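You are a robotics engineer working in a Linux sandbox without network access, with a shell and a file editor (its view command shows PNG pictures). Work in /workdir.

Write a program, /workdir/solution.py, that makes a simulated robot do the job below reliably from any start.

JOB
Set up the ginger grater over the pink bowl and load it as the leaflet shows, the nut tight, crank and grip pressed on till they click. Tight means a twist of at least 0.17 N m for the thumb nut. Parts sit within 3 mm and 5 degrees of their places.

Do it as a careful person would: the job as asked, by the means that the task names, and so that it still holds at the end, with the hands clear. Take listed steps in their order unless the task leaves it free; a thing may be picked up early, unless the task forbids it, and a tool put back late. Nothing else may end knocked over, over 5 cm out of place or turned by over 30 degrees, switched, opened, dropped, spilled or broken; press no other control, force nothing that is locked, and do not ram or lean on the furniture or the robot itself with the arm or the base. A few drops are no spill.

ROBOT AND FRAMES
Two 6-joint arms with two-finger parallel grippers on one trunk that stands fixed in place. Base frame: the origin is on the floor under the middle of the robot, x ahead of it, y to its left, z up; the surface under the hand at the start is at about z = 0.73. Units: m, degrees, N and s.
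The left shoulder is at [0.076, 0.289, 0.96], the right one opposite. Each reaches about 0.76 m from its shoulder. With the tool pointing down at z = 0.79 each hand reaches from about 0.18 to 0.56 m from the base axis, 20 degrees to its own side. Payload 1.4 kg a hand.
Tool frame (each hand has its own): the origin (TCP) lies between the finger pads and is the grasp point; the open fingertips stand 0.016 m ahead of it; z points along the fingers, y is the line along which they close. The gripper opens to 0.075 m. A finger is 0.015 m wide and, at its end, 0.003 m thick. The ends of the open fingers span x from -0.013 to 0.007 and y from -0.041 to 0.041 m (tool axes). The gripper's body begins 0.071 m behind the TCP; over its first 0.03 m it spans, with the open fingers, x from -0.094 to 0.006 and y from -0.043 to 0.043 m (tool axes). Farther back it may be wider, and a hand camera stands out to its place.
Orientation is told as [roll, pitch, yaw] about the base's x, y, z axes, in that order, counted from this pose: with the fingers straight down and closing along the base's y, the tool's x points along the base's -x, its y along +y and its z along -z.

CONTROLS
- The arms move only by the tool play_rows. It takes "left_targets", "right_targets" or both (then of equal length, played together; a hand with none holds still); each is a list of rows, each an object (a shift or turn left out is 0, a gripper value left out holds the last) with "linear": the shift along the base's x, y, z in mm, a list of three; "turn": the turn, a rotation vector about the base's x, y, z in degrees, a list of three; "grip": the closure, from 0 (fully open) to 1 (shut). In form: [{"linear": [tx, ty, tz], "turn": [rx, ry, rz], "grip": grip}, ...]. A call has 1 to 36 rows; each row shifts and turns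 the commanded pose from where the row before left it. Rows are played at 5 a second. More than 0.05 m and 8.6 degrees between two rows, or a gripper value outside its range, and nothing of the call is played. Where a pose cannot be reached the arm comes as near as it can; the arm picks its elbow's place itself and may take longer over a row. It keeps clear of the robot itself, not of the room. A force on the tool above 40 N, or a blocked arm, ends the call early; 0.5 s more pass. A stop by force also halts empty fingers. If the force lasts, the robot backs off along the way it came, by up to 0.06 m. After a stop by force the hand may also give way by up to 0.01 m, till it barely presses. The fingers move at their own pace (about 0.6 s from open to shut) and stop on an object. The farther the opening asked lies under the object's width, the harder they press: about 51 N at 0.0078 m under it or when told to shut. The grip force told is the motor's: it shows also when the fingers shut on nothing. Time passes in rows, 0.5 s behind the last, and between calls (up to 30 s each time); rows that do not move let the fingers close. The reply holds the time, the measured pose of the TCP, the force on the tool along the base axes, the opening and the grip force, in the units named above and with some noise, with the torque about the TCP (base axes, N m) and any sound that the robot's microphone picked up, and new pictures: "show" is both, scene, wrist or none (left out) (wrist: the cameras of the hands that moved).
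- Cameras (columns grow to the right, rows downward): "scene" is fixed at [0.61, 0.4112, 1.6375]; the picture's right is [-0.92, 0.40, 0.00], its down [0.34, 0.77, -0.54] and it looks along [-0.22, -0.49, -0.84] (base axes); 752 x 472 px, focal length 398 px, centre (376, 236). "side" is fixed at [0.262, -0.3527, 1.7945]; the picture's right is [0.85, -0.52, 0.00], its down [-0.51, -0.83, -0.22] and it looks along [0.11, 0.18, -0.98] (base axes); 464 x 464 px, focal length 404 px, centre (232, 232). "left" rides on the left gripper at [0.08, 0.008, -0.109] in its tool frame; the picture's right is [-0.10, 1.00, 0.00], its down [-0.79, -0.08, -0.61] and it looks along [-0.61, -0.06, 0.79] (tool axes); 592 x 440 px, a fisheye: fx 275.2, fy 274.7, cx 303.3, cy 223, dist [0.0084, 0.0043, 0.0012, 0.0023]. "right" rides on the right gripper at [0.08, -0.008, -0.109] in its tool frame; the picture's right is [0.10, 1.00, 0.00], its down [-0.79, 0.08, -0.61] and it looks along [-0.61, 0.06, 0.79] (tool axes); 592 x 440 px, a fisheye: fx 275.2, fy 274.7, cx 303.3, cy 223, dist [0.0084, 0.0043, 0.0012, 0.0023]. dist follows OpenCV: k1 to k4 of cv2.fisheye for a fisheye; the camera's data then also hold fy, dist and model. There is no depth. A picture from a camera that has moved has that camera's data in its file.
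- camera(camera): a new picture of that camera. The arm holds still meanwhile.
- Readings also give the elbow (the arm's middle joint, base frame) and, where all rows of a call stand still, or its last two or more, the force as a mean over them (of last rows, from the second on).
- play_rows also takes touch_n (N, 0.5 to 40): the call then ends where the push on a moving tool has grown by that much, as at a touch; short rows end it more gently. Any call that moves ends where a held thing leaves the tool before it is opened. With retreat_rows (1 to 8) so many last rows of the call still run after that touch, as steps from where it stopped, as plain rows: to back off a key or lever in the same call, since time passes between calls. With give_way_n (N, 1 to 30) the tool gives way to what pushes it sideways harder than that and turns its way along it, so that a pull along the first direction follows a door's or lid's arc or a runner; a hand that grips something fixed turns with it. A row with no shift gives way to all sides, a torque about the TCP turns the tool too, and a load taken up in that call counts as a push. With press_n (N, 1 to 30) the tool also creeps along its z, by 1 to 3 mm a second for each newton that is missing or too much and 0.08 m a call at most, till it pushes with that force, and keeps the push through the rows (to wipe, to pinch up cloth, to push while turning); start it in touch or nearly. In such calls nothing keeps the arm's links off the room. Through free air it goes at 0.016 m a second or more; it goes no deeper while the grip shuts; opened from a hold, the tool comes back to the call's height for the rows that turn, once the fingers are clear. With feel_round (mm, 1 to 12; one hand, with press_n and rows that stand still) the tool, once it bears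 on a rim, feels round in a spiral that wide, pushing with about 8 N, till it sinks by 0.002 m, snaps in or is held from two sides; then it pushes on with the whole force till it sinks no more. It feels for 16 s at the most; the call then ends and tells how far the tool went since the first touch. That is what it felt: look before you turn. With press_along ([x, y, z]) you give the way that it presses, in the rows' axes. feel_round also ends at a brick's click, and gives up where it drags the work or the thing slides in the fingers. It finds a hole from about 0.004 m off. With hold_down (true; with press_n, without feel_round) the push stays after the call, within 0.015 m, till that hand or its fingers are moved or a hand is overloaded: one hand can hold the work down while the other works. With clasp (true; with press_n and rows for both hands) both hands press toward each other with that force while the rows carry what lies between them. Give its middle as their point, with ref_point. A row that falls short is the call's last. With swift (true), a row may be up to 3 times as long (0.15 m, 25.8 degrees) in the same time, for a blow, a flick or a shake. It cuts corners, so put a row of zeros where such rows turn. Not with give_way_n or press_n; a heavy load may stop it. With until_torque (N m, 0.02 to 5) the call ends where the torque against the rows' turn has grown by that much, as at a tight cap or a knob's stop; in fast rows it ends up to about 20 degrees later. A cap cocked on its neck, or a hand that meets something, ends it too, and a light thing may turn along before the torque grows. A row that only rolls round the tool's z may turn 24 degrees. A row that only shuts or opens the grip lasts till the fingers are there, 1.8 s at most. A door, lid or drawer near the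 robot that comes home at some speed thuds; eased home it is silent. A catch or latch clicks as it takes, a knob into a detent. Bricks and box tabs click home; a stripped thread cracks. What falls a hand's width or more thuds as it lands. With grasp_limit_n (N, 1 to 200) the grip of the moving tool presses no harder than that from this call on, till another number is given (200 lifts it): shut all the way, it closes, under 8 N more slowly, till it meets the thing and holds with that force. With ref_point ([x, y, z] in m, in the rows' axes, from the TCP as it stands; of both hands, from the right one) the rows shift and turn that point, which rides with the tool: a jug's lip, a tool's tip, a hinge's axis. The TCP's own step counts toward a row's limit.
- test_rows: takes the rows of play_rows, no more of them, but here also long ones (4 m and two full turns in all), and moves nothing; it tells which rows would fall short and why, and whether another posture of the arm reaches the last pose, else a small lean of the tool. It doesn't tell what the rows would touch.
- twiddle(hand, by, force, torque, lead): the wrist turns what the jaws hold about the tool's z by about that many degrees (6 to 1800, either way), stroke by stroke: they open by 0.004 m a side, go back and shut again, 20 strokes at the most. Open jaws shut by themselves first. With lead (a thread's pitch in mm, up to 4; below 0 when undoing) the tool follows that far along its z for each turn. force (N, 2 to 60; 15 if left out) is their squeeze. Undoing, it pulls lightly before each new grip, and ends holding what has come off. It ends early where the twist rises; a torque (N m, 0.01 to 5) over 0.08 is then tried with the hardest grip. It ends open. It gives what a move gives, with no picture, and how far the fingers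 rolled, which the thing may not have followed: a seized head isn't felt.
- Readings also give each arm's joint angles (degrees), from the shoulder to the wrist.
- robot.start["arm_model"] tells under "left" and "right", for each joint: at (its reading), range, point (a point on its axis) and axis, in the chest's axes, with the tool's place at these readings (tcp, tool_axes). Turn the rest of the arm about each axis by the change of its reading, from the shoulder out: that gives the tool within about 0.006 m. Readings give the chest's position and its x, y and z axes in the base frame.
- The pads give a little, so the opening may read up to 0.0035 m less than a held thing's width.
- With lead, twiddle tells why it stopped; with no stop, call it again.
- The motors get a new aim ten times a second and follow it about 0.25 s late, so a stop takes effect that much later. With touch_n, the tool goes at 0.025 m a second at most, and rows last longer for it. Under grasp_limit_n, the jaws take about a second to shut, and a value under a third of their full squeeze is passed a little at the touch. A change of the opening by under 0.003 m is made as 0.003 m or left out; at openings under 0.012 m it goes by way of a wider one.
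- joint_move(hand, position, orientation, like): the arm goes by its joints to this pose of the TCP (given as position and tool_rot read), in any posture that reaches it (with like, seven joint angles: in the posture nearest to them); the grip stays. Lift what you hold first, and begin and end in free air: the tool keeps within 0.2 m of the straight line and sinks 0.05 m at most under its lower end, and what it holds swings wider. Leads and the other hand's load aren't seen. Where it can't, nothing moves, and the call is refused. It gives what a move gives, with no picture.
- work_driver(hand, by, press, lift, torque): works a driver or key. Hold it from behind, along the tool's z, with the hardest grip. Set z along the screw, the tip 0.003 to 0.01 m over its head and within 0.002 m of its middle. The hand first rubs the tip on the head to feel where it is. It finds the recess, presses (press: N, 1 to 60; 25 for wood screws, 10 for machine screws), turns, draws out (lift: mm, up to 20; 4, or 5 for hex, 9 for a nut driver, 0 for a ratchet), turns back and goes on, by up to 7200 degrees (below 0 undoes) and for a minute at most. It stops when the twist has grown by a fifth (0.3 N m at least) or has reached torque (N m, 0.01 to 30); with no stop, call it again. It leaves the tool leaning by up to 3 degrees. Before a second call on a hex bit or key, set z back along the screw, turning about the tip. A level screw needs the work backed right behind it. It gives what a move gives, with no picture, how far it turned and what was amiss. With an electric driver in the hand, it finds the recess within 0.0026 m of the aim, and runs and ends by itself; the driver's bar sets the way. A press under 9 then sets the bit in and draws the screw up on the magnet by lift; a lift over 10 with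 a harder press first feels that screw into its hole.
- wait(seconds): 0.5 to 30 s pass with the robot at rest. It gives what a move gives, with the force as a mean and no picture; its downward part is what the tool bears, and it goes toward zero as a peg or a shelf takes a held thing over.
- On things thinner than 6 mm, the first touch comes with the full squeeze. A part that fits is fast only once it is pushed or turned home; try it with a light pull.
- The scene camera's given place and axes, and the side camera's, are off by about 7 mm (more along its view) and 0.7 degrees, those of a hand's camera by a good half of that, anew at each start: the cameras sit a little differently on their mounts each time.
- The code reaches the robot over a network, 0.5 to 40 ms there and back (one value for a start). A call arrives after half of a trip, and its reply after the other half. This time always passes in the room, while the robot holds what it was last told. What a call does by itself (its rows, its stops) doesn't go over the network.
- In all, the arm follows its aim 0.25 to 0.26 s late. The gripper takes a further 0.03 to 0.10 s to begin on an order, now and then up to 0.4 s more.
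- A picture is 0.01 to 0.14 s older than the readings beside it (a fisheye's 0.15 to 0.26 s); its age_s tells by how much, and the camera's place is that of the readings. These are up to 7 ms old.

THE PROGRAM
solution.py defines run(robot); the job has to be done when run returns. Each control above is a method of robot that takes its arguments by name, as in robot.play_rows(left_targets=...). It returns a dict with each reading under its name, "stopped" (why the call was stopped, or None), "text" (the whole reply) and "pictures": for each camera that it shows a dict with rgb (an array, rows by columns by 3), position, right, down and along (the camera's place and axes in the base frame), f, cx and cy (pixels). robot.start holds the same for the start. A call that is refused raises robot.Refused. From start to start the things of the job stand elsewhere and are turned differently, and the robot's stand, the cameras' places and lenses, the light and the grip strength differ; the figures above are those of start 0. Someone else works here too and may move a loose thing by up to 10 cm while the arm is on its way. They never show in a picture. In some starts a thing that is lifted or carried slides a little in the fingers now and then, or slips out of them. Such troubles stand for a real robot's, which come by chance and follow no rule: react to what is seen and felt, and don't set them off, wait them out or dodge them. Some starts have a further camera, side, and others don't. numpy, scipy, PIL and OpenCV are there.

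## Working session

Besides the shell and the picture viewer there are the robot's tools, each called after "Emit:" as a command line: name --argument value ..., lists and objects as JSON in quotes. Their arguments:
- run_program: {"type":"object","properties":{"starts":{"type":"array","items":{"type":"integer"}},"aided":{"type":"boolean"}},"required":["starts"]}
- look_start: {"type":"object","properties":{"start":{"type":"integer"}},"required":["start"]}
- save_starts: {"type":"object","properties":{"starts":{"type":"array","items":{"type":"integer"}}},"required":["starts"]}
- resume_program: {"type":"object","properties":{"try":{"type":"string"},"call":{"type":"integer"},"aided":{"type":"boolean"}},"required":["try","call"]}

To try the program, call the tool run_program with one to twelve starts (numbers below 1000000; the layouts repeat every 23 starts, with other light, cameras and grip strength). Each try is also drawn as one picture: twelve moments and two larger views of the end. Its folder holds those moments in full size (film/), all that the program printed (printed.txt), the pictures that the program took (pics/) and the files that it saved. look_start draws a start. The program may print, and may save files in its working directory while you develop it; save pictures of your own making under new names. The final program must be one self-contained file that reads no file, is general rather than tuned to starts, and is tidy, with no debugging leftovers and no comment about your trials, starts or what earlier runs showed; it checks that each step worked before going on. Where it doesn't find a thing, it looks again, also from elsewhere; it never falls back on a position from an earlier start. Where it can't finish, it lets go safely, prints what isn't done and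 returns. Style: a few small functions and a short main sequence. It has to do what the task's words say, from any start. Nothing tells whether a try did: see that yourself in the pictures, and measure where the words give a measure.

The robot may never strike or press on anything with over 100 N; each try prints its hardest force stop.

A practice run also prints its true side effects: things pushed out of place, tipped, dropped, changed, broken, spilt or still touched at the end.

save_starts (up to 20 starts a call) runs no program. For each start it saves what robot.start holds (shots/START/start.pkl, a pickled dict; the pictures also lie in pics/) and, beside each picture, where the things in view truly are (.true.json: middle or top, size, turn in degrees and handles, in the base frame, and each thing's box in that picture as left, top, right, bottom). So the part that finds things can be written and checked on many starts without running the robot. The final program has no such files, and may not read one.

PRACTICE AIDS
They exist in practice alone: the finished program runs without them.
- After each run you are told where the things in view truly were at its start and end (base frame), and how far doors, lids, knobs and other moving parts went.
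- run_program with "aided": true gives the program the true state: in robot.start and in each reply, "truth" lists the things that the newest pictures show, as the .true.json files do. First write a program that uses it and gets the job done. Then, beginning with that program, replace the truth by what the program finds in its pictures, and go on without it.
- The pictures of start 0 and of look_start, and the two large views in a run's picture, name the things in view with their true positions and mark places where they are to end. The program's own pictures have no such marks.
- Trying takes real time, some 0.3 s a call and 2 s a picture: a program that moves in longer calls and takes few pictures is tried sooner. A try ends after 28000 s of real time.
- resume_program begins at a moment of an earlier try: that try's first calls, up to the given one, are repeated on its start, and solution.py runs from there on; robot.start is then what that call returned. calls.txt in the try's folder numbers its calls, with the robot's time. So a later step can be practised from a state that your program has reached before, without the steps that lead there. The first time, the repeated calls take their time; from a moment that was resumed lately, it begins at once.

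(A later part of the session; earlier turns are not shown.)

```bash
cd /workdir/dev && cat > /tmp/e.py <<'E'
import sys; sys.path.insert(0,'/workdir/dev')
from sub import *
sub('70','SURE = 0.6\n\n\n','')
redef('70','scan','''
def turned_alike(kind, pose, other):
    return min(norm(to_step(inv(pose) @ other @ fold)[3:]) for fold in kind.folds) < 25


def lay_down(thing, pose):
    thing.put(thing.world, pose, spread(0))
    thing.loosen(spread(30, 30, 0.3, 0.5, 0.5, 15))


def take_in(view, found):
    """Takes in the readings of one patch, best first. A better sighting overrules a worse one."""
    world, (quality, kind, pose, _) = view.camera.world, found[0]
    apart = {t: norm(t.middle - at(pose, kind.shape.middle)) for t in world.things if t.known}
    rivals = [t for t in apart if apart[t] < (40 if t.kind is kind else 22) and t is not world.cradle]
    thing = min((t for t in world.loose if t.kind is kind), key=lambda t: apart[t] - 99 if t in rivals else t.known)
    if thing not in rivals:
        if any(t.known > quality or t not in world.loose for t in [thing, *rivals]):
            return
        for rival in rivals:
            rival.known = 0.0
        lay_down(thing, pose)
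        thing.lead = 0.0
    for_it, against = ([s for s in found if s[1] is kind and turned_alike(kind, s[2], thing.pose) == alike] + [(0.3,)]
                       for alike in (True, False))
    thing.lead += for_it[0][0] - against[0][0]
    if thing.lead < 0:
        thing.lead, for_it = -thing.lead, against
        lay_down(thing, for_it[0][2])
    if len(for_it) > 1:
        thing.known = max(thing.known, quality)
        observe(view, thing, start=for_it[0][3])


def scan(view):
    """Takes in every loose thing that a picture shows."""
    world = view.camera.world
    for tint, outline in patches(view):
        kinds = dict.fromkeys(t.kind for t in world.loose if t.shape.tint == tint)
        found = [sighting for kind in kinds for sighting in sightings(view, outline, kind) if sighting[0] > 0.35]
        if found:
            take_in(view, sorted(found, key=lambda sighting: -sighting[0]))


def inspect(thing):
    """Looks at a loose thing from near by, and forgets it if it is not seen."""
    arm = min(thing.world.arms, key=lambda arm: norm(thing.middle - SHOULDER[arm.side]))
    rest(arm.other)
    point_camera(arm, thing.middle, [thing], thing.world.chance.normal(0, 0.6, (1, 3)), 150 + norm(thing.shape.half))
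    thing.known = 0.01
    scan(photograph(arm))
    thing.known *= thing.known > 0.01


def overviews(world):
    """Takes the two cameras over the table in turn, three times in slightly different ways."""
    for offset in (0, 12, -12):
        for arm, outward in ((world.left, 1), (world.right, -1)):
            for bearing, reach, tilt in ((0, 330, 18), (40, 320, 15), (10, 240, -3), (-35, 300, 12)):
                tool = shift(*SHOULDER[arm.side]) @ turn("z", bearing * outward + offset) @ shift(reach, 0, 60 + abs(offset))
                with contextlib.suppress(Setback):
                    rest(arm.other)
                    travel(arm, arm.joints_for(tool @ turn("y", 180 - tilt - offset / 2)).clip(LOWEST + 3, HIGHEST - 3))
                    yield photograph(arm)


def find(*things):
    """Looks round till the things are known, and which way round they lie."""
    views, looks = overviews(things[0].world), dict.fromkeys(things, 0)
    while True:
        unsure = [t for t in things if t.known and (t.known < 0.6 or t.lead < 0.12) and looks[t] < 3]
        missing = [t.name for t in things if not t.known]
        if missing:
            view = next(views, None)
            if view is None:
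                raise Setback("not found: " + ", ".join(missing))
            scan(view)
        elif unsure:
            looks[unsure[0]] += 1
            inspect(unsure[0])
        else:
            return


def locate(thing):
    """Makes sure of a loose thing before it is picked up."""
    if thing.known:
        inspect(thing)
    find(thing)


def survey(world):
    for arm in world.arms:
        rest(arm)
        calibrate_camera(arm)
    find(*world.loose)
    world.cradle.put(world.drum, inv(DRUM.rests[0]) @ shift(-9), spread(0))
    world.cradle.hang_on(world)
    world.cradle.known = 1.0
    world.table = np.vstack([at(t.pose, t.shape.corners)[:, :2] for t in world.things])
''')
sub('50','''        self.name, self.kind, self.shape, self.known = name, kind, kind.shape, 0.0
''','''        self.name, self.kind, self.shape, self.known, self.lead = name, kind, kind.shape, 0.0, 0.0
''')
sub('50','''from 0 to 1."""''','''from 0 to 1; the way round that it is taken to lie has a lead on the others."""''')
sub('50','''        self.__dict__.update({thing.name: thing for thing in self.things})
''','''        self.__dict__.update({thing.name: thing for thing in self.things})
        self.table = np.zeros((0, 2))

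    @property
    def loose(self):
        return [thing for thing in self.things if thing.parent is self and thing is not self.cradle]
''')
sub('65','''def clearance(''','''def fence_gap(world, centres, radii):
    """How far each set of balls stays within a funnel round the robot and the parts; other things may stand beyond it."""
    inside = np.vstack([[(-300, -650), (-300, 650), (330, -480), (330, 480), (500, 0)], world.table,
                        *(t.middle[:2] for t in world.things if t.known and not len(world.table))])
    planes = ConvexHull(inside).equations
    beyond = (centres[..., :2] @ planes[:, :2].T + planes[:, 2]).max(-1)
    return (20 + 0.45 * (centres[..., 2] - TABLE) - beyond - radii).min(-1)


def clearance(''')
sub('65','''                   (centres[..., 2] - radii).min(1) - TABLE], 0)''','''                   (centres[..., 2] - radii).min(1) - TABLE, fence_gap(arm.world, centres, radii) + 20], 0)''')
sub('67','''        gap = gap.reshape(3, -1).min(0)
''','''        gap = np.minimum(gap, 15 + fence_gap(arm.world, centres, radii) / 4).reshape(3, -1).min(0)
''')
s=open('hooks.py').read(); i=s.index('    from_truth(w)\n    for a in w.arms: rest(a)')
open('hooks.py','w').write(s[:i]+"    survey(w); snap(w,'begin'); return w\n")
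sub('hooks.py',"confirm frame_mouth'","confirm frame_mouth inspect find scan'")
sub('hooks.py',"th.known=True","th.known=1.")
sub('hooks.py',"isinstance(v,(np.ndarray,float,","isinstance(v,(np.ndarray,np.floating,float,")
redef('75','fetch','''
def fetch(thing, seat, arms, allowed=True):
    for _ in range(3):
        locate(thing)
        options = []
        for arm in arms:
            costs = grasp_costs(arm, thing, [thing.pose], (0, 0, 35))[0]
            costs += np.where(allowed, grasp_costs(arm, thing, [seat.pose], seat.pose[:3, 2] * (seat.depth + 15))[0].min(0), np.inf)
            options.append((costs.min(), arm, *best_grasp(thing, costs)))
        cost, arm, grasp, width = min(options, key=lambda option: option[0])
        if np.isinf(cost):
            raise Setback(f"no grasp suits the {thing.name}")
        rest(arm.other)
        with contextlib.suppress(Setback):
            pick(arm, thing, grasp, width)
            return arm
    raise Setback(f"the {thing.name} was not picked up")
''')
E
python3 /tmp/e.py; python3 build.py m1; cat > ../S <<'E'
#!/bin/bash
X='> travel\|set_jaws\|> bring\|> take_hold\|> insert\|see \|grp \|> scan\|> find\|> frame_m\|> confirm'"${Y:+\\|$Y}" /workdir/L "$@"
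E
chmod +x ../S
```

```text
(no output)
```

Emit:
run_program --starts '[14]' --aided true

```text
start 14: the program ran to its end; ended at 137 s after 63 calls; force stops 0; side effects: none; picture: runs/023_start14/film.png
truly, at the start (base frame, m): grater base middle [0.378, 0.079, 0.745], turned -89.0 degrees; catch bowl middle [0.455, 0.298, 0.76], turned 96.0 degrees; grater column middle [0.229, 0.131, 0.765], turned 26.0 degrees; drum housing middle [0.314, -0.349, 0.778], turned -145.0 degrees; grating drum middle [0.242, 0.312, 0.764], turned 93.0 degrees; feed hopper middle [0.411, -0.251, 0.758], turned 25.0 degrees; ginger chunk middle [0.385, 0.429, 0.748], turned 81.0 degrees; ginger chunk middle [0.425, 0.52, 0.748], turned -131.0 degrees; pusher middle [0.416, -0.51, 0.764], turned -77.0 degrees; thumb nut middle [0.31, -0.095, 0.739], turned -9.0 degrees; grater crank middle [0.502, -0.07, 0.74], turned 125.0 degrees; crank grip middle [0.209, -0.234, 0.742], turned 64.0 degrees; drum cradle middle [0.242, 0.321, 0.742], turned -87.0 degrees; leaflet middle [0.693, 0.051, 0.863], turned -89.0 degrees
truly, at the end (base frame, m): grater base middle [0.378, 0.079, 0.745], turned -89.0 degrees; catch bowl middle [0.455, 0.298, 0.76], turned 96.0 degrees; grater column middle [0.229, 0.131, 0.765], turned 26.0 degrees; drum housing middle [0.314, -0.349, 0.778], turned -145.0 degrees; grating drum middle [0.242, 0.312, 0.764], turned 93.0 degrees; feed hopper middle [0.411, -0.251, 0.758], turned 25.0 degrees; ginger chunk middle [0.385, 0.429, 0.748], turned 81.0 degrees; ginger chunk middle [0.425, 0.52, 0.748], turned -131.0 degrees; pusher middle [0.416, -0.51, 0.764], turned -77.0 degrees; thumb nut middle [0.31, -0.095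, 0.739], turned -9.0 degrees; grater crank middle [0.502, -0.07, 0.74], turned 125.0 degrees; crank grip middle [0.209, -0.234, 0.742], turned 64.0 degrees; drum cradle middle [0.242, 0.321, 0.742], turned -87.0 degrees
CRASH Setback('not found: drum')
```

```bash
cd /workdir && ./S 023
```

```text
 30 > inspect drum
 59 > inspect drum
 63 SETBACK not found: drum
 63 CRASH not found: drum
 63 END cpu 59.63
```

```bash
cd /workdir && grep "drum" runs/023*/log.txt | cut -c1-120 | head; cat > dev/raw.py <<'E'
"""raw.py run k k k : pictures by index (negative from the end)"""
from load import *
d=glob.glob('/workdir/runs/'+sys.argv[1]+'*')[0]; N=int(os.environ.get('N',440))
fs=sorted((f for f in glob.glob(d+'/pics/*.png') if '/000_' not in f),key=lambda f:int(f.split('/')[-1].split('_')[0]))
sheet([cv2.resize(cv2.imread(fs[int(k)])[::-1,::-1],(N,N*440//592),interpolation=cv2.INTER_AREA) for k in sys.argv[2:]],min(len(sys.argv)-2,1330//N))
E
cd dev && python3 raw.py 023 2 4 -3
```

```text
   4 > find base bowl drum housing column pusher crank ginger second_ginger nut grip hopper
  21   see r drum 0.61 27 d [ 0.3 0.1 -0.4 -0.2 -0.1 -0. ] sd 30.31 err [-7.7 14.3 0. ]
  30  > inspect drum
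  59   see r drum 0.59 25 d [ 0.2 -0.2 -0.8 -0. -0.1 -0. ] sd 30.21 err [-5.6 13.3 0. ]
  59  > inspect drum
  63  SETBACK not found: drum
  63 CRASH not found: drum
```

View /workdir/v/a.png

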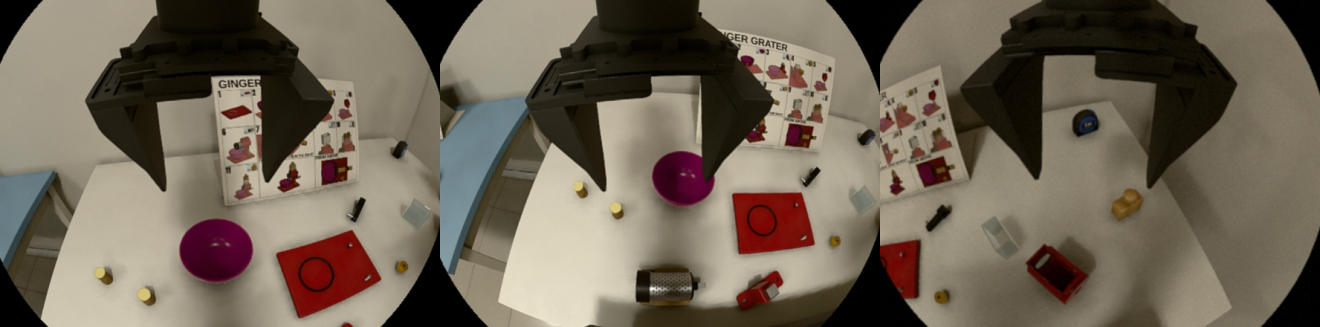

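```bash
cd /workdir/dev && cat > /tmp/a.py <<'E'
import sys; sys.path.insert(0,'/workdir/dev')
from load import *
d=glob.glob('/workdir/runs/023*')[0]
fs=sorted((f for f in glob.glob(d+'/pics/*.png') if '/000_' not in f),key=lambda f:int(f.split('/')[-1].split('_')[0]))
ims=[]
for k in (4,10,-1):
    p=json.load(open(fs[k][:-4]+'.json')); p['rgb']=cv2.imread(fs[k])[...,::-1].copy(); v=View(p,None); im=(255*(p['rgb'][...,::-1]/255)**.6).astype(np.uint8).copy()
    im[v.tints[DARK]>.9,0]=255
    for t,o in patches(v):
        if t==DARK: cv2.polylines(im,[o.astype(int)],True,(0,255,0))
    ims.append(im[:250,80:520])
sheet(ims,3)
E
python3 /tmp/a.py
```

```text
(no output)
```

View /workdir/v/a.png

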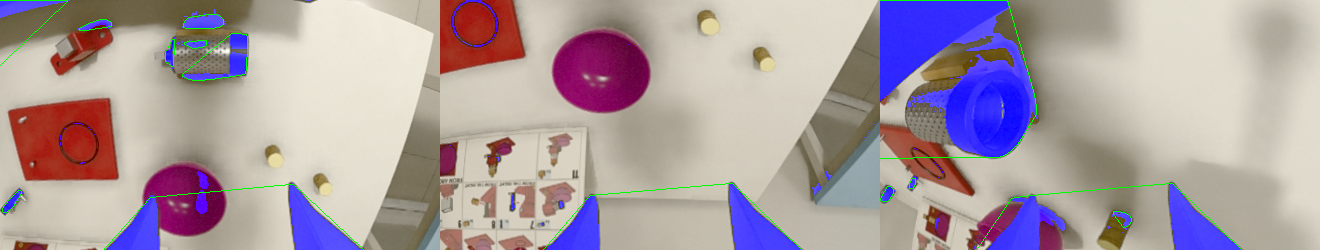

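```bash
cd /workdir/dev && cat > /tmp/e.py <<'E'
import sys; sys.path.insert(0,'/workdir/dev')
from sub import *
sub('40','ramp(light, 0.5, 0.25), glass])','2 * ramp(light, 0.5, 0), glass])')
sub('40','np.maximum(tinted[:, :-8], tinted[:, 8:])','np.maximum(tinted[:, :-8], tinted[:, 8:]).clip(0, 1)')
sub('70','''    for tint in (RED, PINK, TAN, DARK, GLASS):
        mask = view.tints[tint] > (0.9 + view.tints[RED] + view.tints[PINK] if tint == DARK else 0.5)
''','''    for tint, level in ((RED, 0.5), (PINK, 0.5), (TAN, 0.5), (GLASS, 0.5), (GLASS, 0.99), (DARK, 0.9), (DARK, 1.3), (DARK, 1.6)):
        mask = view.tints[tint] > level + (tint == DARK) * 2 * (view.tints[RED] + view.tints[PINK])
''')
sub('70','''[thing], thing.world.chance.normal(0, 0.6, (1, 3)), 150 + norm(thing.shape.half))
    thing.known = 0.01
    scan(photograph(arm))
    thing.known *= thing.known > 0.01
''','''[thing], unit(thing.world.chance.normal(EYE[:2, :3], 0.5)), 150 + norm(thing.shape.half))
    view, thing.known = photograph(arm), 0.01
    scan(view)
    if thing.known == 0.01:
        score = observe(view, thing).score
        thing.known = 0.8 * score * (score > 0.65)
''')
sub('70','''            thing.lead = 0.0''' [4:],'''        thing.lead = 0.0''')
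E
python3 /tmp/e.py; python3 build.py m1
```

```text
(no output)
```

Emit:
run_program --starts '[14]' --aided true

```text
start 14: the program ran to its end; ended at 134 s after 57 calls; force stops 0; side effects: none; picture: runs/024_start14/film.png
truly, at the start (base frame, m): grater base middle [0.378, 0.079, 0.745], turned -89.0 degrees; catch bowl middle [0.455, 0.298, 0.76], turned 96.0 degrees; grater column middle [0.229, 0.131, 0.765], turned 26.0 degrees; drum housing middle [0.314, -0.349, 0.778], turned -145.0 degrees; grating drum middle [0.242, 0.312, 0.764], turned 93.0 degrees; feed hopper middle [0.411, -0.251, 0.758], turned 25.0 degrees; ginger chunk middle [0.385, 0.429, 0.748], turned 81.0 degrees; ginger chunk middle [0.425, 0.52, 0.748], turned -131.0 degrees; pusher middle [0.416, -0.51, 0.764], turned -77.0 degrees; thumb nut middle [0.31, -0.095, 0.739], turned -9.0 degrees; grater crank middle [0.502, -0.07, 0.74], turned 125.0 degrees; crank grip middle [0.209, -0.234, 0.742], turned 64.0 degrees; drum cradle middle [0.242, 0.321, 0.742], turned -87.0 degrees; leaflet middle [0.693, 0.051, 0.863], turned -89.0 degrees
truly, at the end (base frame, m): grater base middle [0.378, 0.079, 0.745], turned -89.0 degrees; catch bowl middle [0.455, 0.298, 0.76], turned 96.0 degrees; grater column middle [0.229, 0.131, 0.765], turned 26.0 degrees; drum housing middle [0.314, -0.349, 0.778], turned -145.0 degrees; grating drum middle [0.242, 0.312, 0.764], turned 93.0 degrees; feed hopper middle [0.411, -0.251, 0.758], turned 25.0 degrees; ginger chunk middle [0.385, 0.429, 0.748], turned 81.0 degrees; ginger chunk middle [0.425, 0.52, 0.748], turned -131.0 degrees; pusher middle [0.416, -0.51, 0.764], turned -77.0 degrees; thumb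 nut middle [0.31, -0.095, 0.739], turned -9.0 degrees; grater crank middle [0.502, -0.07, 0.74], turned 125.0 degrees; crank grip middle [0.209, -0.234, 0.742], turned 64.0 degrees; drum cradle middle [0.242, 0.321, 0.742], turned -87.0 degrees
CRASH Setback('not found: grip')
```

```bash
cd /workdir && ./S 024
```

```text
 57 SETBACK not found: grip
 57 CRASH not found: grip
 57 END cpu 69.20
```

```bash
cd /workdir/dev && cat > /tmp/e.py <<'E'
import sys; sys.path.insert(0,'/workdir/dev')
from sub import *
sub('70','''            for bearing, reach, tilt in ((0, 330, 18), (40, 320, 15), (10, 240, -3), (-35, 300, 12)):
                tool = shift(*SHOULDER[arm.side]) @ turn("z", bearing * outward + offset) @ shift(reach, 0, 60 + abs(offset))
''','''            for bearing, reach, rise, tilt in ((0, 330, 60, 18), (35, 320, 60, 12), (0, 240, -20, -15), (-35, 300, 60, 12)):
                tool = shift(*SHOULDER[arm.side]) @ turn("z", bearing * outward + offset) @ shift(reach, 0, rise)
''')
E
python3 /tmp/e.py; python3 build.py m1
```

```text
(no output)
```

Emit:
run_program --starts '[14]' --aided true

```text
start 14: the program ran to its end; ended at 320 s after 178 calls; force stops 0; side effects: rotary nut is still touched; picture: runs/025_start14/film.png
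truly, at the start (base frame, m): grater base middle [0.378, 0.079, 0.745], turned -89.0 degrees; catch bowl middle [0.455, 0.298, 0.76], turned 96.0 degrees; grater column middle [0.229, 0.131, 0.765], turned 26.0 degrees; drum housing middle [0.314, -0.349, 0.778], turned -145.0 degrees; grating drum middle [0.242, 0.312, 0.764], turned 93.0 degrees; feed hopper middle [0.411, -0.251, 0.758], turned 25.0 degrees; ginger chunk middle [0.385, 0.429, 0.748], turned 81.0 degrees; ginger chunk middle [0.425, 0.52, 0.748], turned -131.0 degrees; pusher middle [0.416, -0.51, 0.764], turned -77.0 degrees; thumb nut middle [0.31, -0.095, 0.739], turned -9.0 degrees; grater crank middle [0.502, -0.07, 0.74], turned 125.0 degrees; crank grip middle [0.209, -0.234, 0.742], turned 64.0 degrees; drum cradle middle [0.242, 0.321, 0.742], turned -87.0 degrees; leaflet middle [0.693, 0.051, 0.863], turned -89.0 degrees
truly, at the end (base frame, m): grater base middle [0.378, 0.079, 0.745], turned -89.0 degrees; catch bowl middle [0.379, 0.117, 0.775], turned 42.0 degrees; grater column middle [0.369, 0.018, 0.779], turned -89.0 degrees; drum housing middle [0.314, -0.349, 0.778], turned -145.0 degrees; grating drum middle [0.242, 0.312, 0.764], turned 93.0 degrees; feed hopper middle [0.411, -0.251, 0.758], turned 25.0 degrees; ginger chunk middle [0.385, 0.429, 0.748], turned 81.0 degrees; ginger chunk middle [0.425, 0.52, 0.748], turned -131.0 degrees; pusher middle [0.416, -0.51, 0.764], turned -77.0 degrees; thumb nut middle [0.324, 0.02, 0.788], turned -7.0 degrees; grater crank middle [0.418, -0.053, 0.745], turned 56.0 degrees; crank grip middle [0.209, -0.234, 0.742], turned 64.0 degrees; leaflet middle [0.678, 0.047, 0.863], turned -112.0 degrees; drum cradle middle [0.242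, 0.321, 0.742], turned -87.0 degrees
```

```bash
cd /workdir && ./S 025
```

```text
 30 > inspect grip
 41 > inspect grip
 50 > inspect grip
 52 !! play_rows None the right forearm leant on something, up to 12 N
 59 SNAP begin cpu 68.09 t 156.00
 59 > fetch bowl _ (left right)
 59 > inspect bowl
 62 > inspect bowl
 64 > inspect bowl
 66 > pick left bowl [-52.5 30.3 59.9 -87.8 152.1 -10.6] 4
 85 > enter left bowl _ 0
 95 miss [1.6 0.3 4.7 0.1 -0.3 -0.1]
 98 slid 4.70 of 4.67 F 3.44
 98 miss [1.4 0.4 -0.1 0.1 -0.2 -0.3]
 99 miss [1.3 0.3 0.4 0.1 -0.2 -0.3]
 101 slid 0.94 of 4.37 F 5.21
 101 miss [1. 0.3 -0.5 -0.1 -0.1 -0.6]
 101 > let_go left base
 106 SNAP bowl cpu 81.26 t 215.40
 106 > fetch column _ (left right)
 106 > inspect column
 110 > inspect column
 112 > pick left column [1.4 11. 47.9 0. -170. 0.] 30
 130 > enter left column _ 7.30
 140 miss [-3.1 0. 14.9 -0.1 0.2 0.1]
 143 slid 8.25 of 7.61 F -1.55
 143 miss [-1.3 -0.7 6.7 -0.2 -0.1 -0.1]
 144 miss [-1.3 -0.6 7.1 -0.3 0. -0.]
 152 slid 8.68 of 11.11 F 5.33
 152 miss [0.9 -0.8 -1.6 -0. -0.4 -0.1]
 152 > let_go left base
 157 SNAP column cpu 94.98 t 280.70
 157 > fetch nut _ (left) ..
 157 > inspect nut
 161 > pick left nut [0. 0. 22. 173.9 46.6 -0.] 24.20
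 178 SNAP nutover cpu 101.96 t 320.00
 178 END cpu 101.96
```

```bash
cd /workdir && grep "see . grip" runs/025*/log.txt | awk '{print $1,$3,$5,$6,$(NF-2),$(NF-1),$NF}' | head -12 | tr '\n' ';'; cd dev; python3 raw.py 025 8 9 6
```

```text
30 l 0.69 6 [669.1 -23.1 0.3];33 r 0.03 1 [669.1 -23.1 0.3];41 r 0.68 14 [419.8 176.9 0.3];43 r 0.03 1 [419.8 176.7 0.3];50 l 0.73 9 [562.8 -86.9 0.3];53 r 0.04 2 [562.8 -86.9 0.3];59 r 0.78 9 [529. 273.4 0.3];
```

View /workdir/v/a.png

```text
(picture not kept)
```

```bash
cd /workdir/dev && cat > /tmp/e.py <<'E'
import sys; sys.path.insert(0,'/workdir/dev')
from sub import *
sub('40','ramp(abs(wrap(hue - middle)), 22, 13) * ramp(depth, least, least + 0.17)','3 * ramp(abs(wrap(hue - middle)), 22, 13) * ramp(depth, least, least + 0.5)')
sub('40','"""How much each pixel is of each tint, taking','"""How much each pixel is of each tint (1 is plainly so), taking')
sub('40','glass = ramp((green + blue) / (2 * red + 0.01), 1.0, 1.04)','glass = 2 * ramp((green + blue) / (2 * red + 0.01), 1.0, 1.08)')
redef('70','patches','''
def patches(view):
    """The tint and the convex outline of each coloured patch that stands mostly free of others, largest first."""
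    found, coloured = [], cv2.dilate(view.tints[[RED, PINK]].max(0), np.ones((3, 3)))
    for tint, levels in ((RED, (0.5, 2)), (PINK, (0.7,)), (TAN, (0.5, 1.2, 2.2)), (GLASS, (0.5, 1.1)), (DARK, (0.9, 1.3, 1.6))):
        for level in levels:
            mask = view.tints[tint] > level + (tint == DARK) * coloured
            mask = cv2.morphologyEx(mask.astype(np.uint8), cv2.MORPH_OPEN, np.ones((3, 3)))
            mask = cv2.morphologyEx(mask, cv2.MORPH_CLOSE, np.ones((9, 9) if tint in (DARK, GLASS) else (1, 1)))
            for edge in cv2.findContours(mask, cv2.RETR_EXTERNAL, cv2.CHAIN_APPROX_NONE)[0]:
                outline = cv2.convexHull(edge)[:, 0].astype(np.float32)
                area, centre = cv2.contourArea(outline), centre_of(outline)
                if area < 40 or any(t == tint and abs(a / area - 1) < 0.2 and norm(c - centre) < 4 for a, c, t, _ in found):
                    continue
                if tint in (RED, PINK) or (sample(coloured, edge + 3 * unit(edge - centre)) > 0.5).mean() < 0.25:
                    found.append((area, centre, tint, outline))
    return [patch[2:] for patch in sorted(found, key=lambda patch: -patch[0])]
''')
sub('65','if t.known and not len(world.table)','if t.known > 0.6 and not len(world.table)')
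sub('70','''    if thing.known == 0.01:
        score = observe(view, thing).score
        thing.known = 0.8 * score * (score > 0.65)
''','''    if thing.known < 0.5:
        found = observe(view, thing)
        thing.known = 0.6 * (found.score > 0.65 and found.support > 18)
''')
E
python3 /tmp/e.py; cat > t_scan.py <<'E'
"""t_scan.py run k... : sightings in saved pictures"""
exec(open("t_plan.py").read().split("if __name__")[0])
d=glob.glob('/workdir/runs/'+sys.argv[1]+'*')[0]; w=world(int(d.split('start')[1])%23)
fs=sorted((f for f in glob.glob(d+'/pics/*.png') if '/000_' not in f),key=lambda f:int(f.split('/')[-1].split('_')[0]))
for k in sys.argv[2:]:
    f=fs[int(k)]; p=json.load(open(f[:-4]+'.json')); p['rgb']=cv2.imread(f)[...,::-1].copy(); t0=time.time()
    C=np.eye(4); C[:3]=np.c_[p['right'],p['down'],p['along'],np.array(p['position'])*1000]; c=R(); c.pose=C; v=View(p,c); o=[]
    for tint,outline in patches(v):
        S=[s for K in dict.fromkeys(t.kind for t in w.loose if t.shape.tint==tint) for s in sightings(v,outline,K) if s[0]>.33]
        if S:
            q,K,P,_=max(S,key=lambda s:s[0]); e,t=min(((norm(t.middle-at(P,K.shape.middle)),t) for t in w.things if t.kind is K),key=lambda x:x[0])
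            o.append(f"{t.name[:4]}{'!' if e>40 else ''} {q:.2f}")
    print(k,round(time.time()-t0,1),' '.join(o))
E
python3 t_scan.py 025 2 3 4 5 6 7 8 9 13 14 17
```

```text
2 2.9 base 0.90 bowl 0.69 hopp! 0.74 hopp 0.67 ging 0.67 seco 0.66 seco 0.58 cran 0.61 nut 0.64 nut 0.60 cran! 0.45 drum! 0.36
3 1.2 bowl 0.74 ging 0.74 seco 0.72 seco 0.61
4 4.3 base 0.46 bowl 0.58 colu 0.45 drum 0.71 hopp 0.69 hopp 0.58 ging 0.67 seco 0.72 ging 0.60 seco 0.63 grip! 0.39 cran 0.64 grip! 0.37 nut 0.59 cran 0.59 nut 0.50
5 3.1 base 0.94 bowl 0.64 colu 0.62 hous! 0.52 grip! 0.48 push! 0.58 grip! 0.53 cran 0.51 push! 0.57 nut 0.61 cran 0.40 nut 0.57
6 2.4 base 0.55 push 0.74 push 0.73 cran 0.39 nut 0.42 nut 0.41
7 1.9 hous 0.45 push 0.81 hopp 0.53
8 4.9 base! 0.83 hous 0.68 push 0.72 push 0.76 bowl! 0.38 grip 0.47 nut 0.59 nut 0.62
9 4.6 base 0.87 hopp 0.39 colu 0.55 drum 0.42 cran 0.35 nut 0.60 nut 0.59 ging 0.49 seco! 0.38
13 2.9 base 0.93 bowl 0.64 hous! 0.46 hopp! 0.51 hopp! 0.46 ging 0.62 seco 0.46 grip! 0.51 push! 0.59 push! 0.61 grip! 0.54 seco 0.35 nut 0.64 push! 0.56 nut 0.60
14 0.3 
17 6.0 base 0.65 hous 0.61 hopp 0.57 push 0.57 bowl! 0.52 colu 0.43 push 0.64 grip 0.43 nut 0.63 nut 0.64 ging! 0.36
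```

```bash
cd /workdir/dev && cat > /tmp/e.py <<'E'
import sys; sys.path.insert(0,'/workdir/dev')
from sub import *
sub('70','''    if poses[0][0][0, 3] < 100 or min(norm(poses[0][0][:2, 3] - shoulder[:2]) for shoulder in SHOULDER.values()) > 820:
        return
''','''    spot = poses[0][0][:3, 3]
    if spot[0] < 100 or unit(spot - eye[:3, 3])[2] > -0.45 or min(norm(spot - shoulder) for shoulder in SHOULDER.values()) > 820:
        return
''')
sub('70','''A better sighting overrules a worse one."""
    world, (quality, kind, pose, _) = view.camera.world, found[0]
    apart = {t: norm(t.middle - at(pose, kind.shape.middle)) for t in world.things if t.known}
''','''What more pictures show, and show better, overrules the rest."""
    world, (quality, kind, pose, _) = view.camera.world, found[0]
    spot = at(pose, kind.shape.middle)
    world.sighted.append((quality, view.number, kind, spot))
    backing = sorted(s[:2] for s in world.sighted if s[2] is kind and norm(s[3] - spot) < 35)
    evidence = sum({number: quality for quality, number in backing}.values())
    apart = {t: norm(t.middle - spot) for t in world.things if t.known}
''')
sub('70','if any(t.known > quality or','if any(t.known > evidence or')
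sub('70','thing.known = max(thing.known, quality)','thing.known = max(thing.known, evidence)')
sub('40','''    def __init__(self, picture, camera):
        self.rgb, self.tints, self.camera = picture["rgb"], tints_of(picture["rgb"]), camera
''','''    numbers = itertools.count()

    def __init__(self, picture, camera):
        self.rgb, self.tints, self.camera, self.number = picture["rgb"], tints_of(picture["rgb"]), camera, next(View.numbers)
''')
sub('40','''of its camera."""

    numbers''','''of its camera."""
    numbers''')
sub('50','self.table = np.zeros((0, 2))','self.table, self.sighted = np.zeros((0, 2)), []')
sub('50','It is known as surely as the best sighting of it was, from 0 to 1;','It is known by the sum of its sightings, each worth less than 1;')
sub('65','t.known > 0.6','t.known > 1')
redef('70','inspect','''
def inspect(thing):
    """Looks at a loose thing from near by, and forgets it if it is not seen."""
    world, spot, known = thing.world, thing.middle, thing.known
    arm = min(world.arms, key=lambda arm: norm(spot - SHOULDER[arm.side]))
    rest(arm.other)
    point_camera(arm, spot, [thing], unit(world.chance.normal(EYE[:2, :3], 0.5)), 150 + norm(thing.shape.half))
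    view, thing.known = photograph(arm), 0.01
    world.sighted = [s for s in world.sighted if norm(s[3] - spot) > 35]
    scan(view)
    if thing.known < 0.5:
        found = observe(view, thing)
        thing.known = 0.6 * (found.score > 0.65 and found.support > 18)
    if thing.known and norm(thing.middle - spot) < 35:
        thing.known += known
''')
redef('70','find','''
def find(*things):
    """Looks round till the things are known, and which way round they lie."""
    views, looks = overviews(things[0].world), dict.fromkeys(things, 0)
    for count in itertools.count():
        while unsure := [t for t in things if t.known and (t.known < 1 or t.lead < 0.12) and looks[t] < 4]:
            if count < 8 and len(things) > 1:
                break
            looks[unsure[0]] += 1
            with contextlib.suppress(Setback):
                inspect(unsure[0])
        missing = [t.name for t in things if t.known < 1]
        if not missing and not unsure:
            return
        if count == 24 or not (view := next(views, None)):
            raise Setback("not found: " + ", ".join(missing))
        scan(view)
''')
sub('70','if count == 24 or not (view','if not (view')
sub('70','''    return min(norm(to_step(inv(pose) @ other @ fold)[3:]) for fold in kind.folds) < 25''','''    return np.trace(inv(pose) @ other @ kind.folds, axis1=1, axis2=2).max() > 3.8''')
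sub('70','''        if np.isinf''' if 0 else '''    thing.lead += for_it[0][0] - against[0][0]''','''    thing.lead += for_it[0][0] - against[0][0]''')
sub('hooks.py','th.known=1.','th.known=2.; th.lead=1.')
sub('hooks.py',"survey(w); snap","survey(w); log(*[f'{t.name[:4]} {t.known:.1f}/{t.lead:.2f}' for t in w.loose]); snap")
E
python3 /tmp/e.py; python3 build.py m1; ../L 025 59 66 | grep bowl | cut -c1-100;  ../L 025 126 140 | cut -c1-100
```

```text
 59 > fetch bowl _ (left right)
 59 > inspect bowl
 62 see l bowl 0.75 95 d [0.1 2.1 2.5 -0.1 -0.3 -0.1] sd 7.05 err [-5.3 7.1 -0.]
 62 > find bowl
 62 > inspect bowl
 64 see l bowl 0.69 89 d [-3.8 1. -0.2 0.2 0.7 0.1] sd 3.94 err [-5.4 7.1 -0.]
 64 > inspect bowl
 66 see l bowl 0.68 98 d [-0.1 -0.2 -0.1 -0. 0. -0.] sd 1.31 err [-4.9 7.4 -0.1]
 66 > pick left bowl [-52.5 30.3 59.9 -87.8 152.1 -10.6] 4
 128 grp l base 0.89 143 d [-0.8 3.8 1.6 -0.5 0.3 0.] sd 5.38 err [-1.3 6.6 2.1]
 128 see l base 0.91 84 d [-0.6 0.4 0.3 0.1 0.1 0.3] sd 0.99 err [-1.3 6.6 2.1]
 128 see l column 0.77 179 d [-0.1 0. 0.1 0. -0. 0.] sd 0.39 err [-0.3 7.3 0.5]
 128 > frame_mouth left column _
 130 grp r base 0.65 222 d [0.6 0.1 0.7 -0.1 -0.2 -0.1] sd 6.65 err [-1.3 6.5 2.1]
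 130 see r base 0.71 110 d [2.7 -0.1 -0.1 0.1 0.2 0.1] sd 1.06 err [-1.4 6.4 2.1]
 130 see r column 0.87 139 d [-0.9 0.2 1.1 -0.1 -0.2 -0.1] sd 0.77 err [-0.4 6.8 1.1]
 130 > enter left column _ 7.30
 133 grp l base 0.83 145 d [-0.5 -0.1 -0.6 -0.5 0.6 -0.4] sd 0.79 err [-1.5 6.4 2.1]
 133 see l base 0.90 99 d [-0.7 -0.2 -0.4 0. 0.1 -0.1] sd 0.61 err [-1.5 6.5 2.1]
 133 see l column 0.80 186 d [-0. 0. -0. 0. -0. 0.] sd 0.25 err [-0.7 5.5 1.8]
 134 grp r base 0.62 197 d [0.2 0. 0.3 -0.1 0.1 -0.] sd 0.55 err [-1.5 6.5 2.1]
 134 see r base 0.66 102 d [1.2 -0. 0.2 -0. 0.2 0.1] sd 0.51 err [-1.5 6.4 2.1]
 134 see r column 0.83 118 d [-0.5 -0.1 0.1 -0. 0.1 -0.1] sd 0.49 err [-0.8 5.6 2.]
 137 grp l base 0.86 148 d [1.3 0.5 0.3 -0.4 0.3 -0.3] sd 0.66 err [-1.5 6.4 2.1]
 137 see l base 0.93 103 d [0.4 -0.1 0.6 0. -0.1 -0.] sd 0.54 err [-1.5 6.4 2.1]
 137 see l column 0.80 187 d [0. 0. -0. 0. -0. 0.] sd 0.20 err [-1. 7.1 1.]
 138 grp r base 0.63 207 d [-0.8 0.2 0.2 -0.2 -0.1 -0.] sd 0.42 err [-1.5 6.4 2.1]
 138 see r base 0.72 114 d [2.4 0. 0.3 0. 0.2 0.1] sd 0.40 err [-1.4 4.1 2.2]
 138 see r column 0.82 121 d [-0.6 0.1 0.4 -0.1 0. -0.] sd 0.44 err [-0.9 7.3 1.2]
 140 miss [-3.1 0. 14.9 -0.1 0.2 0.1]
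```

```bash
cd /workdir/dev && N=660 python3 show.py '025*' 138:base 137:base
```

```text
(no output)
```

View /workdir/v/a.png

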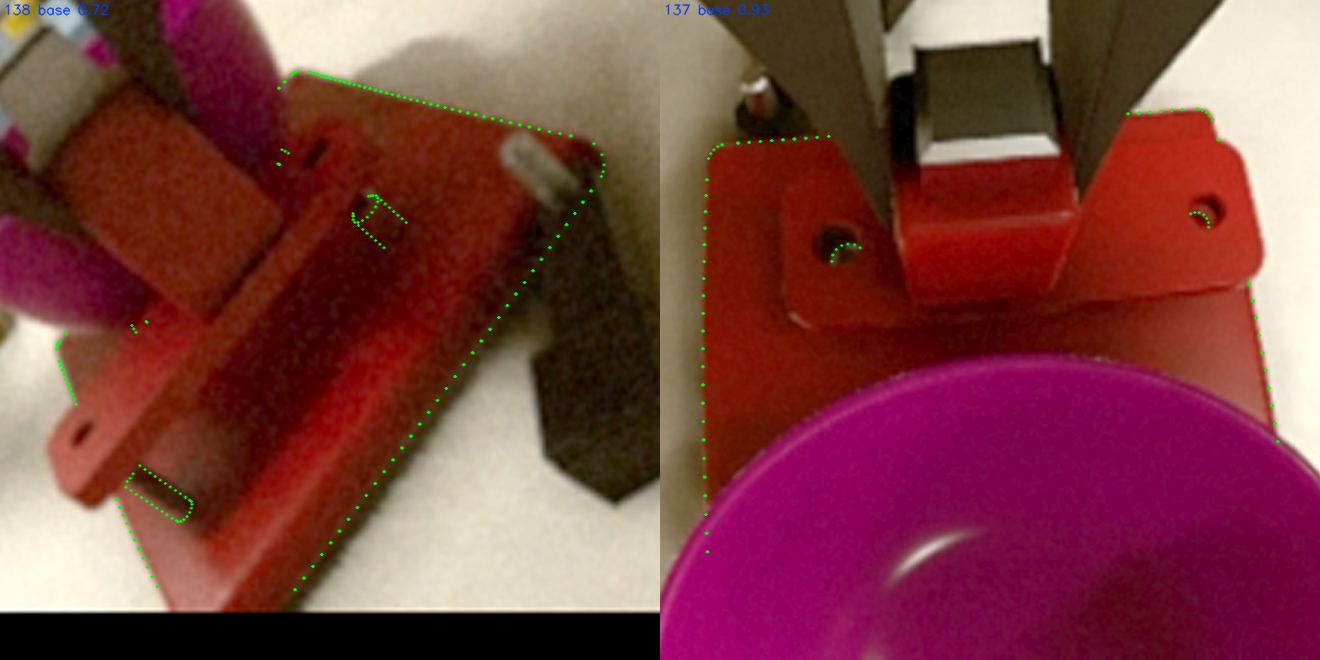

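```bash
cd /workdir/dev && cat > /tmp/e.py <<'E'
import sys; sys.path.insert(0,'/workdir/dev')
from sub import *
redef('50','picture_noise','''
def picture_noise(view, shape, pose):
    """What a good fit leaves in doubt, however many edges it has."""
    distance, ray, size = norm(at(pose, shape.middle)), unit(inv(pose)[:3, 3] - shape.middle), norm(shape.half)
    blur = 0.25 * distance / view.focal[0]
    noise = spread(blur + 0.003 * size, np.degrees(blur / size) + 0.1)
    noise[:3, :3] += np.outer(ray, ray) * (0.7 * blur * distance / size) ** 2
    return noise


def absorb(world, slopes, noise, information, pull):
    """The Kalman update for a measurement that is given by its information matrix and vector. Tells the step it makes."""
    doubt = slopes @ world.doubt @ slopes.T + noise
    gain, left = world.doubt @ slopes.T @ inv(doubt), inv(information + inv(doubt))
    world.doubt = world.doubt - gain @ (doubt - left) @ gain.T
    world.doubt = (world.doubt + world.doubt.T) / 2
    errors = gain @ left @ pull
    for frame in world.frames:
        frame.correct(errors[frame.slot])
    return gain, slopes @ errors
''')
sub('50','''        gain = world.doubt @ slopes.T @ inv(doubt)
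        world.doubt = world.doubt - gain @ (doubt - inv(found.information + inv(doubt))) @ gain.T
        world.doubt = (world.doubt + world.doubt.T) / 2
        for goal in (found.pose, guess @ from_step(slopes @ gain @ to_step(inv(guess) @ found.pose))):
            errors = gain @ to_step(inv(thing.pose) @ camera.pose @ goal)
            for frame in world.frames:
                frame.correct(errors[frame.slot])
''','''        pull = (found.information + inv(doubt)) @ to_step(inv(guess) @ found.pose)
        doubt = slopes @ world.doubt @ slopes.T + noise * (1 + 8 * max(0.85 - found.score, 0)) ** 2
        gain, left = world.doubt @ slopes.T @ inv(doubt), inv(found.information + inv(doubt))
        world.doubt = world.doubt - gain @ (doubt - left) @ gain.T
        world.doubt = (world.doubt + world.doubt.T) / 2
        world.correct(gain @ left @ pull)
        world.correct(gain @ to_step(inv(thing.pose) @ camera.pose @ guess @ from_step(slopes @ gain @ left @ pull)))
''')
redef('50','absorb','')
sub('50','''    doubt = slopes @ world.doubt @ slopes.T + picture_noise(view, thing.shape, guess) + spread(1, 0.5) * bool(company)
''','''    noise = picture_noise(view, thing.shape, guess) + spread(1, 0.5) * bool(company)
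    doubt = slopes @ world.doubt @ slopes.T + noise
''')
sub('50','''        return np.zeros((6, STATES))
''','''        return np.zeros((6, STATES))

    def correct(self, errors):
        for frame in self.frames:
            frame.correct(errors[frame.slot])
''')
E
python3 /tmp/e.py; cat >> m1.py <<'E'
    glide(a,over(th,seat,16)); watch(th,seat,w.arms)
    for h in (14,12.5,11,10): nudge(a,over(th,seat,h)); miss_of(th,seat)
    slide(a,-seat.pose[:3,2],10,3); miss_of(th,seat); watch(th,seat,w.arms); miss_of(th,seat); snap(w,'nuton')
    for i in range(2):
        note(w,robot.twiddle(hand=a.side,by=200,force=15,torque=.25,lead=1.5)); log(a.read,a.width); watch(th,seat,w.arms); miss_of(th,seat)
E
python3 build.py m1
```

```text
(no output)
```

Emit:
run_program --starts '[14]' --aided true

```text
start 14: the program ran to its end; ended at 336 s after 151 calls; force stops 0; side effects: rotary base is still touched; rotary column is still touched; rotary nut is still touched; picture: runs/026_start14/film.png
truly, at the start (base frame, m): grater base middle [0.378, 0.079, 0.745], turned -89.0 degrees; catch bowl middle [0.455, 0.298, 0.76], turned 96.0 degrees; grater column middle [0.229, 0.131, 0.765], turned 26.0 degrees; drum housing middle [0.314, -0.349, 0.778], turned -145.0 degrees; grating drum middle [0.242, 0.312, 0.764], turned 93.0 degrees; feed hopper middle [0.411, -0.251, 0.758], turned 25.0 degrees; ginger chunk middle [0.385, 0.429, 0.748], turned 81.0 degrees; ginger chunk middle [0.425, 0.52, 0.748], turned -131.0 degrees; pusher middle [0.416, -0.51, 0.764], turned -77.0 degrees; thumb nut middle [0.31, -0.095, 0.739], turned -9.0 degrees; grater crank middle [0.502, -0.07, 0.74], turned 125.0 degrees; crank grip middle [0.209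, -0.234, 0.742], turned 64.0 degrees; drum cradle middle [0.242, 0.321, 0.742], turned -87.0 degrees; leaflet middle [0.693, 0.051, 0.863], turned -89.0 degrees
truly, at the end (base frame, m): grater base middle [0.378, 0.079, 0.745], turned -89.0 degrees; catch bowl middle [0.379, 0.118, 0.775], turned 62.0 degrees; grater column middle [0.369, 0.019, 0.779], turned -89.0 degrees; drum housing middle [0.314, -0.349, 0.778], turned -145.0 degrees; grating drum middle [0.242, 0.312, 0.764], turned 93.0 degrees; feed hopper middle [0.411, -0.251, 0.758], turned 25.0 degrees; ginger chunk middle [0.385, 0.429, 0.748], turned 81.0 degrees; ginger chunk middle [0.425, 0.52, 0.748], turned -131.0 degrees; pusher middle [0.416, -0.51, 0.764], turned -77.0 degrees; thumb nut middle [0.333, 0.007, 0.763], turned 17.0 degrees; grater crank middle [0.502, -0.07, 0.74], turned 125.0 degrees; crank grip middle [0.209, -0.234, 0.742], turned 64.0 degrees; drum cradle middle [0.242, 0.321, 0.742], turned -87.0 degrees; leaflet middle [0.693, 0.051, 0.863], turned -89.0 degrees
CRASH Setback('a move was stopped: the grip shut on nothing')
```

```bash
cd /workdir && C=300 ./S 026
```

```text
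 21 > inspect drum
 24 base 4.7/0.98 bowl 3.2/1.70 drum 1.4/0.38 hous 1.4/0.28 colu 2.0/0.77 push 2.8/2.25 cran 2.6/0.66 ging 2.6/1.81 seco 2.1/2.21 nut 3.6/3.37 grip 1.5/0.22 hopp 2.0/1.76
 24 SNAP begin cpu 28.08 t 55.30
 24 > fetch bowl _ (left right)
 24 > inspect bowl
 26 > pick left bowl [-52.5 -30.3 59.9 87.8 152.1 10.6] 4
 42 > enter left bowl _ 0
 52 miss [-0.3 0.3 3.3 -0.1 0.2 -0.1]
 55 slid 2.85 of 3.26 F 4.33
 55 miss [0. -0.3 0.6 -0. -0.1 -0.2]
 56 miss [0.7 0.4 1.3 0.2 -0.3 -0.2]
 58 slid 1.09 of 5.35 F 5.79
 58 miss [0.6 0.4 0.4 0.4 -0.3 -0.2]
 58 > let_go left base
 63 SNAP bowl cpu 35.10 t 102.50
 63 > fetch column _ (left right)
 63 > inspect column
 66 > pick left column [1.4 11. 47.9 0. -170. 0.] 30
 83 > enter left column _ 7.30
 93 miss [0.1 -0.8 15.5 -0.1 -0.1 0.]
 97 slid 8.32 of 8.23 F 0.02
 97 miss [0.3 -0. 7.1 0.3 0. -0.1]
 98 miss [-0.1 0.4 7.5 0.3 0. 0.]
 106 slid 9.19 of 11.45 F 5.18
 106 miss [1.9 0. -1.8 0.4 -0.5 -0.2]
 106 > let_go left base
 111 SNAP column cpu 44.93 t 161.90
 111 > fetch nut _ (left) ..
 111 > inspect nut
 115 > pick left nut [0. 0. 22. 173.9 46.6 -0.] 24.20
 135 SNAP nutover cpu 50.14 t 199.80
 139 miss [-0.8 -0.1 15.5 -0.1 0.2 -0.1]
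 140 miss [0.1 -0.7 14.6 -0.2 0.1 0.]
 141 miss [-0.5 -1.4 11.3 -0.1 -0.1 -0.2]
 142 miss [0.8 0.3 10.7 -0.1 -0.2 0.]
 145 slid 0.60 of 10 F 6.63
 145 miss [0.1 0.1 10.1 -0.1 -0.1 0.3]
 147 miss [1. -0.3 10.9 -0.1 -0.2 0.4]
 147 SNAP nuton cpu 52.25 t 208.90
 148 !! twiddle None fingers rolled: 35.0 | strokes: 3
 148 [-53. 36.6 102.6 37.7 -4.1 90.1] 75.00
 150 miss [0.7 -3.9 8.9 1.9 3.1 3.7]
 151 !! twiddle the grip shut on nothing fingers rolled: 0.0 | strokes: 0 | stopped: the grip shut on nothing
 151 CRASH a move was stopped: the grip shut on nothing
 151 END cpu 53.51
```

```bash
cd /workdir/dev && PAD=30 N=330 python3 show.py '026*' 146-150:nut; ../L 026 143 150 | grep "see\|grp" | cut -c1-110
```

```text
 146 grp l base 0.82 338 d [0.4 -0.3 -2.9 0.1 -0.1 -0.4] sd 0.91 err [-1.1 5.4 2.2]
 146 see l base 0.94 95 d [-0.7 -0.8 -0.5 -0.1 0.2 -0.1] sd 0.75 err [-1.1 5.4 2.2]
 146 see l nut 0.34 18 d [0.4 0.4 -0.3 -0.1 0.5 -0.] sd 1.87 err [-1.3 5.4 1.]
 147 grp r base 0.73 294 d [-0.2 0.3 -0.6 0.1 -0.1 -0.1] sd 0.53 err [-1.1 5.4 2.2]
 147 see r base 0.92 174 d [0.2 0. -0.1 -0.1 0.1 -0.] sd 0.52 err [-1.1 5.4 2.2]
 147 see r nut 0.76 22 d [0.5 0.3 0.4 -0. 0.3 0.] sd 1.88 err [-1.1 5.5 1.3]
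 149 grp l base 0.79 335 d [1.3 -0.4 -1.6 0. -0.9 -0.3] sd 1.32 err [-1.1 5.4 2.2]
 149 see l base 0.89 94 d [0. -0.3 0.9 0.1 0.1 -0.1] sd 0.99 err [-1.1 5.3 2.2]
 149 see l nut 0.20 12 d [-1.4 -3.3 2.2 1.7 -1. 0.] sd 1.71 err [-3.7 13.5 7.3]
 150 grp r base 0.50 193 d [0.2 -1.2 0.2 -0.2 0.2 0.2] sd 0.61 err [-1.1 5.3 2.2]
 150 see r base 0.75 146 d [-0. -0.9 -0.3 -0. 0.1 -0.] sd 0.61 err [-1.1 5.3 2.2]
 150 see r nut 0.22 13 d [0. 0.1 -0.1 0. -0.1 -0.] sd 1.75 err [-3.6 13.5 7.3]
```

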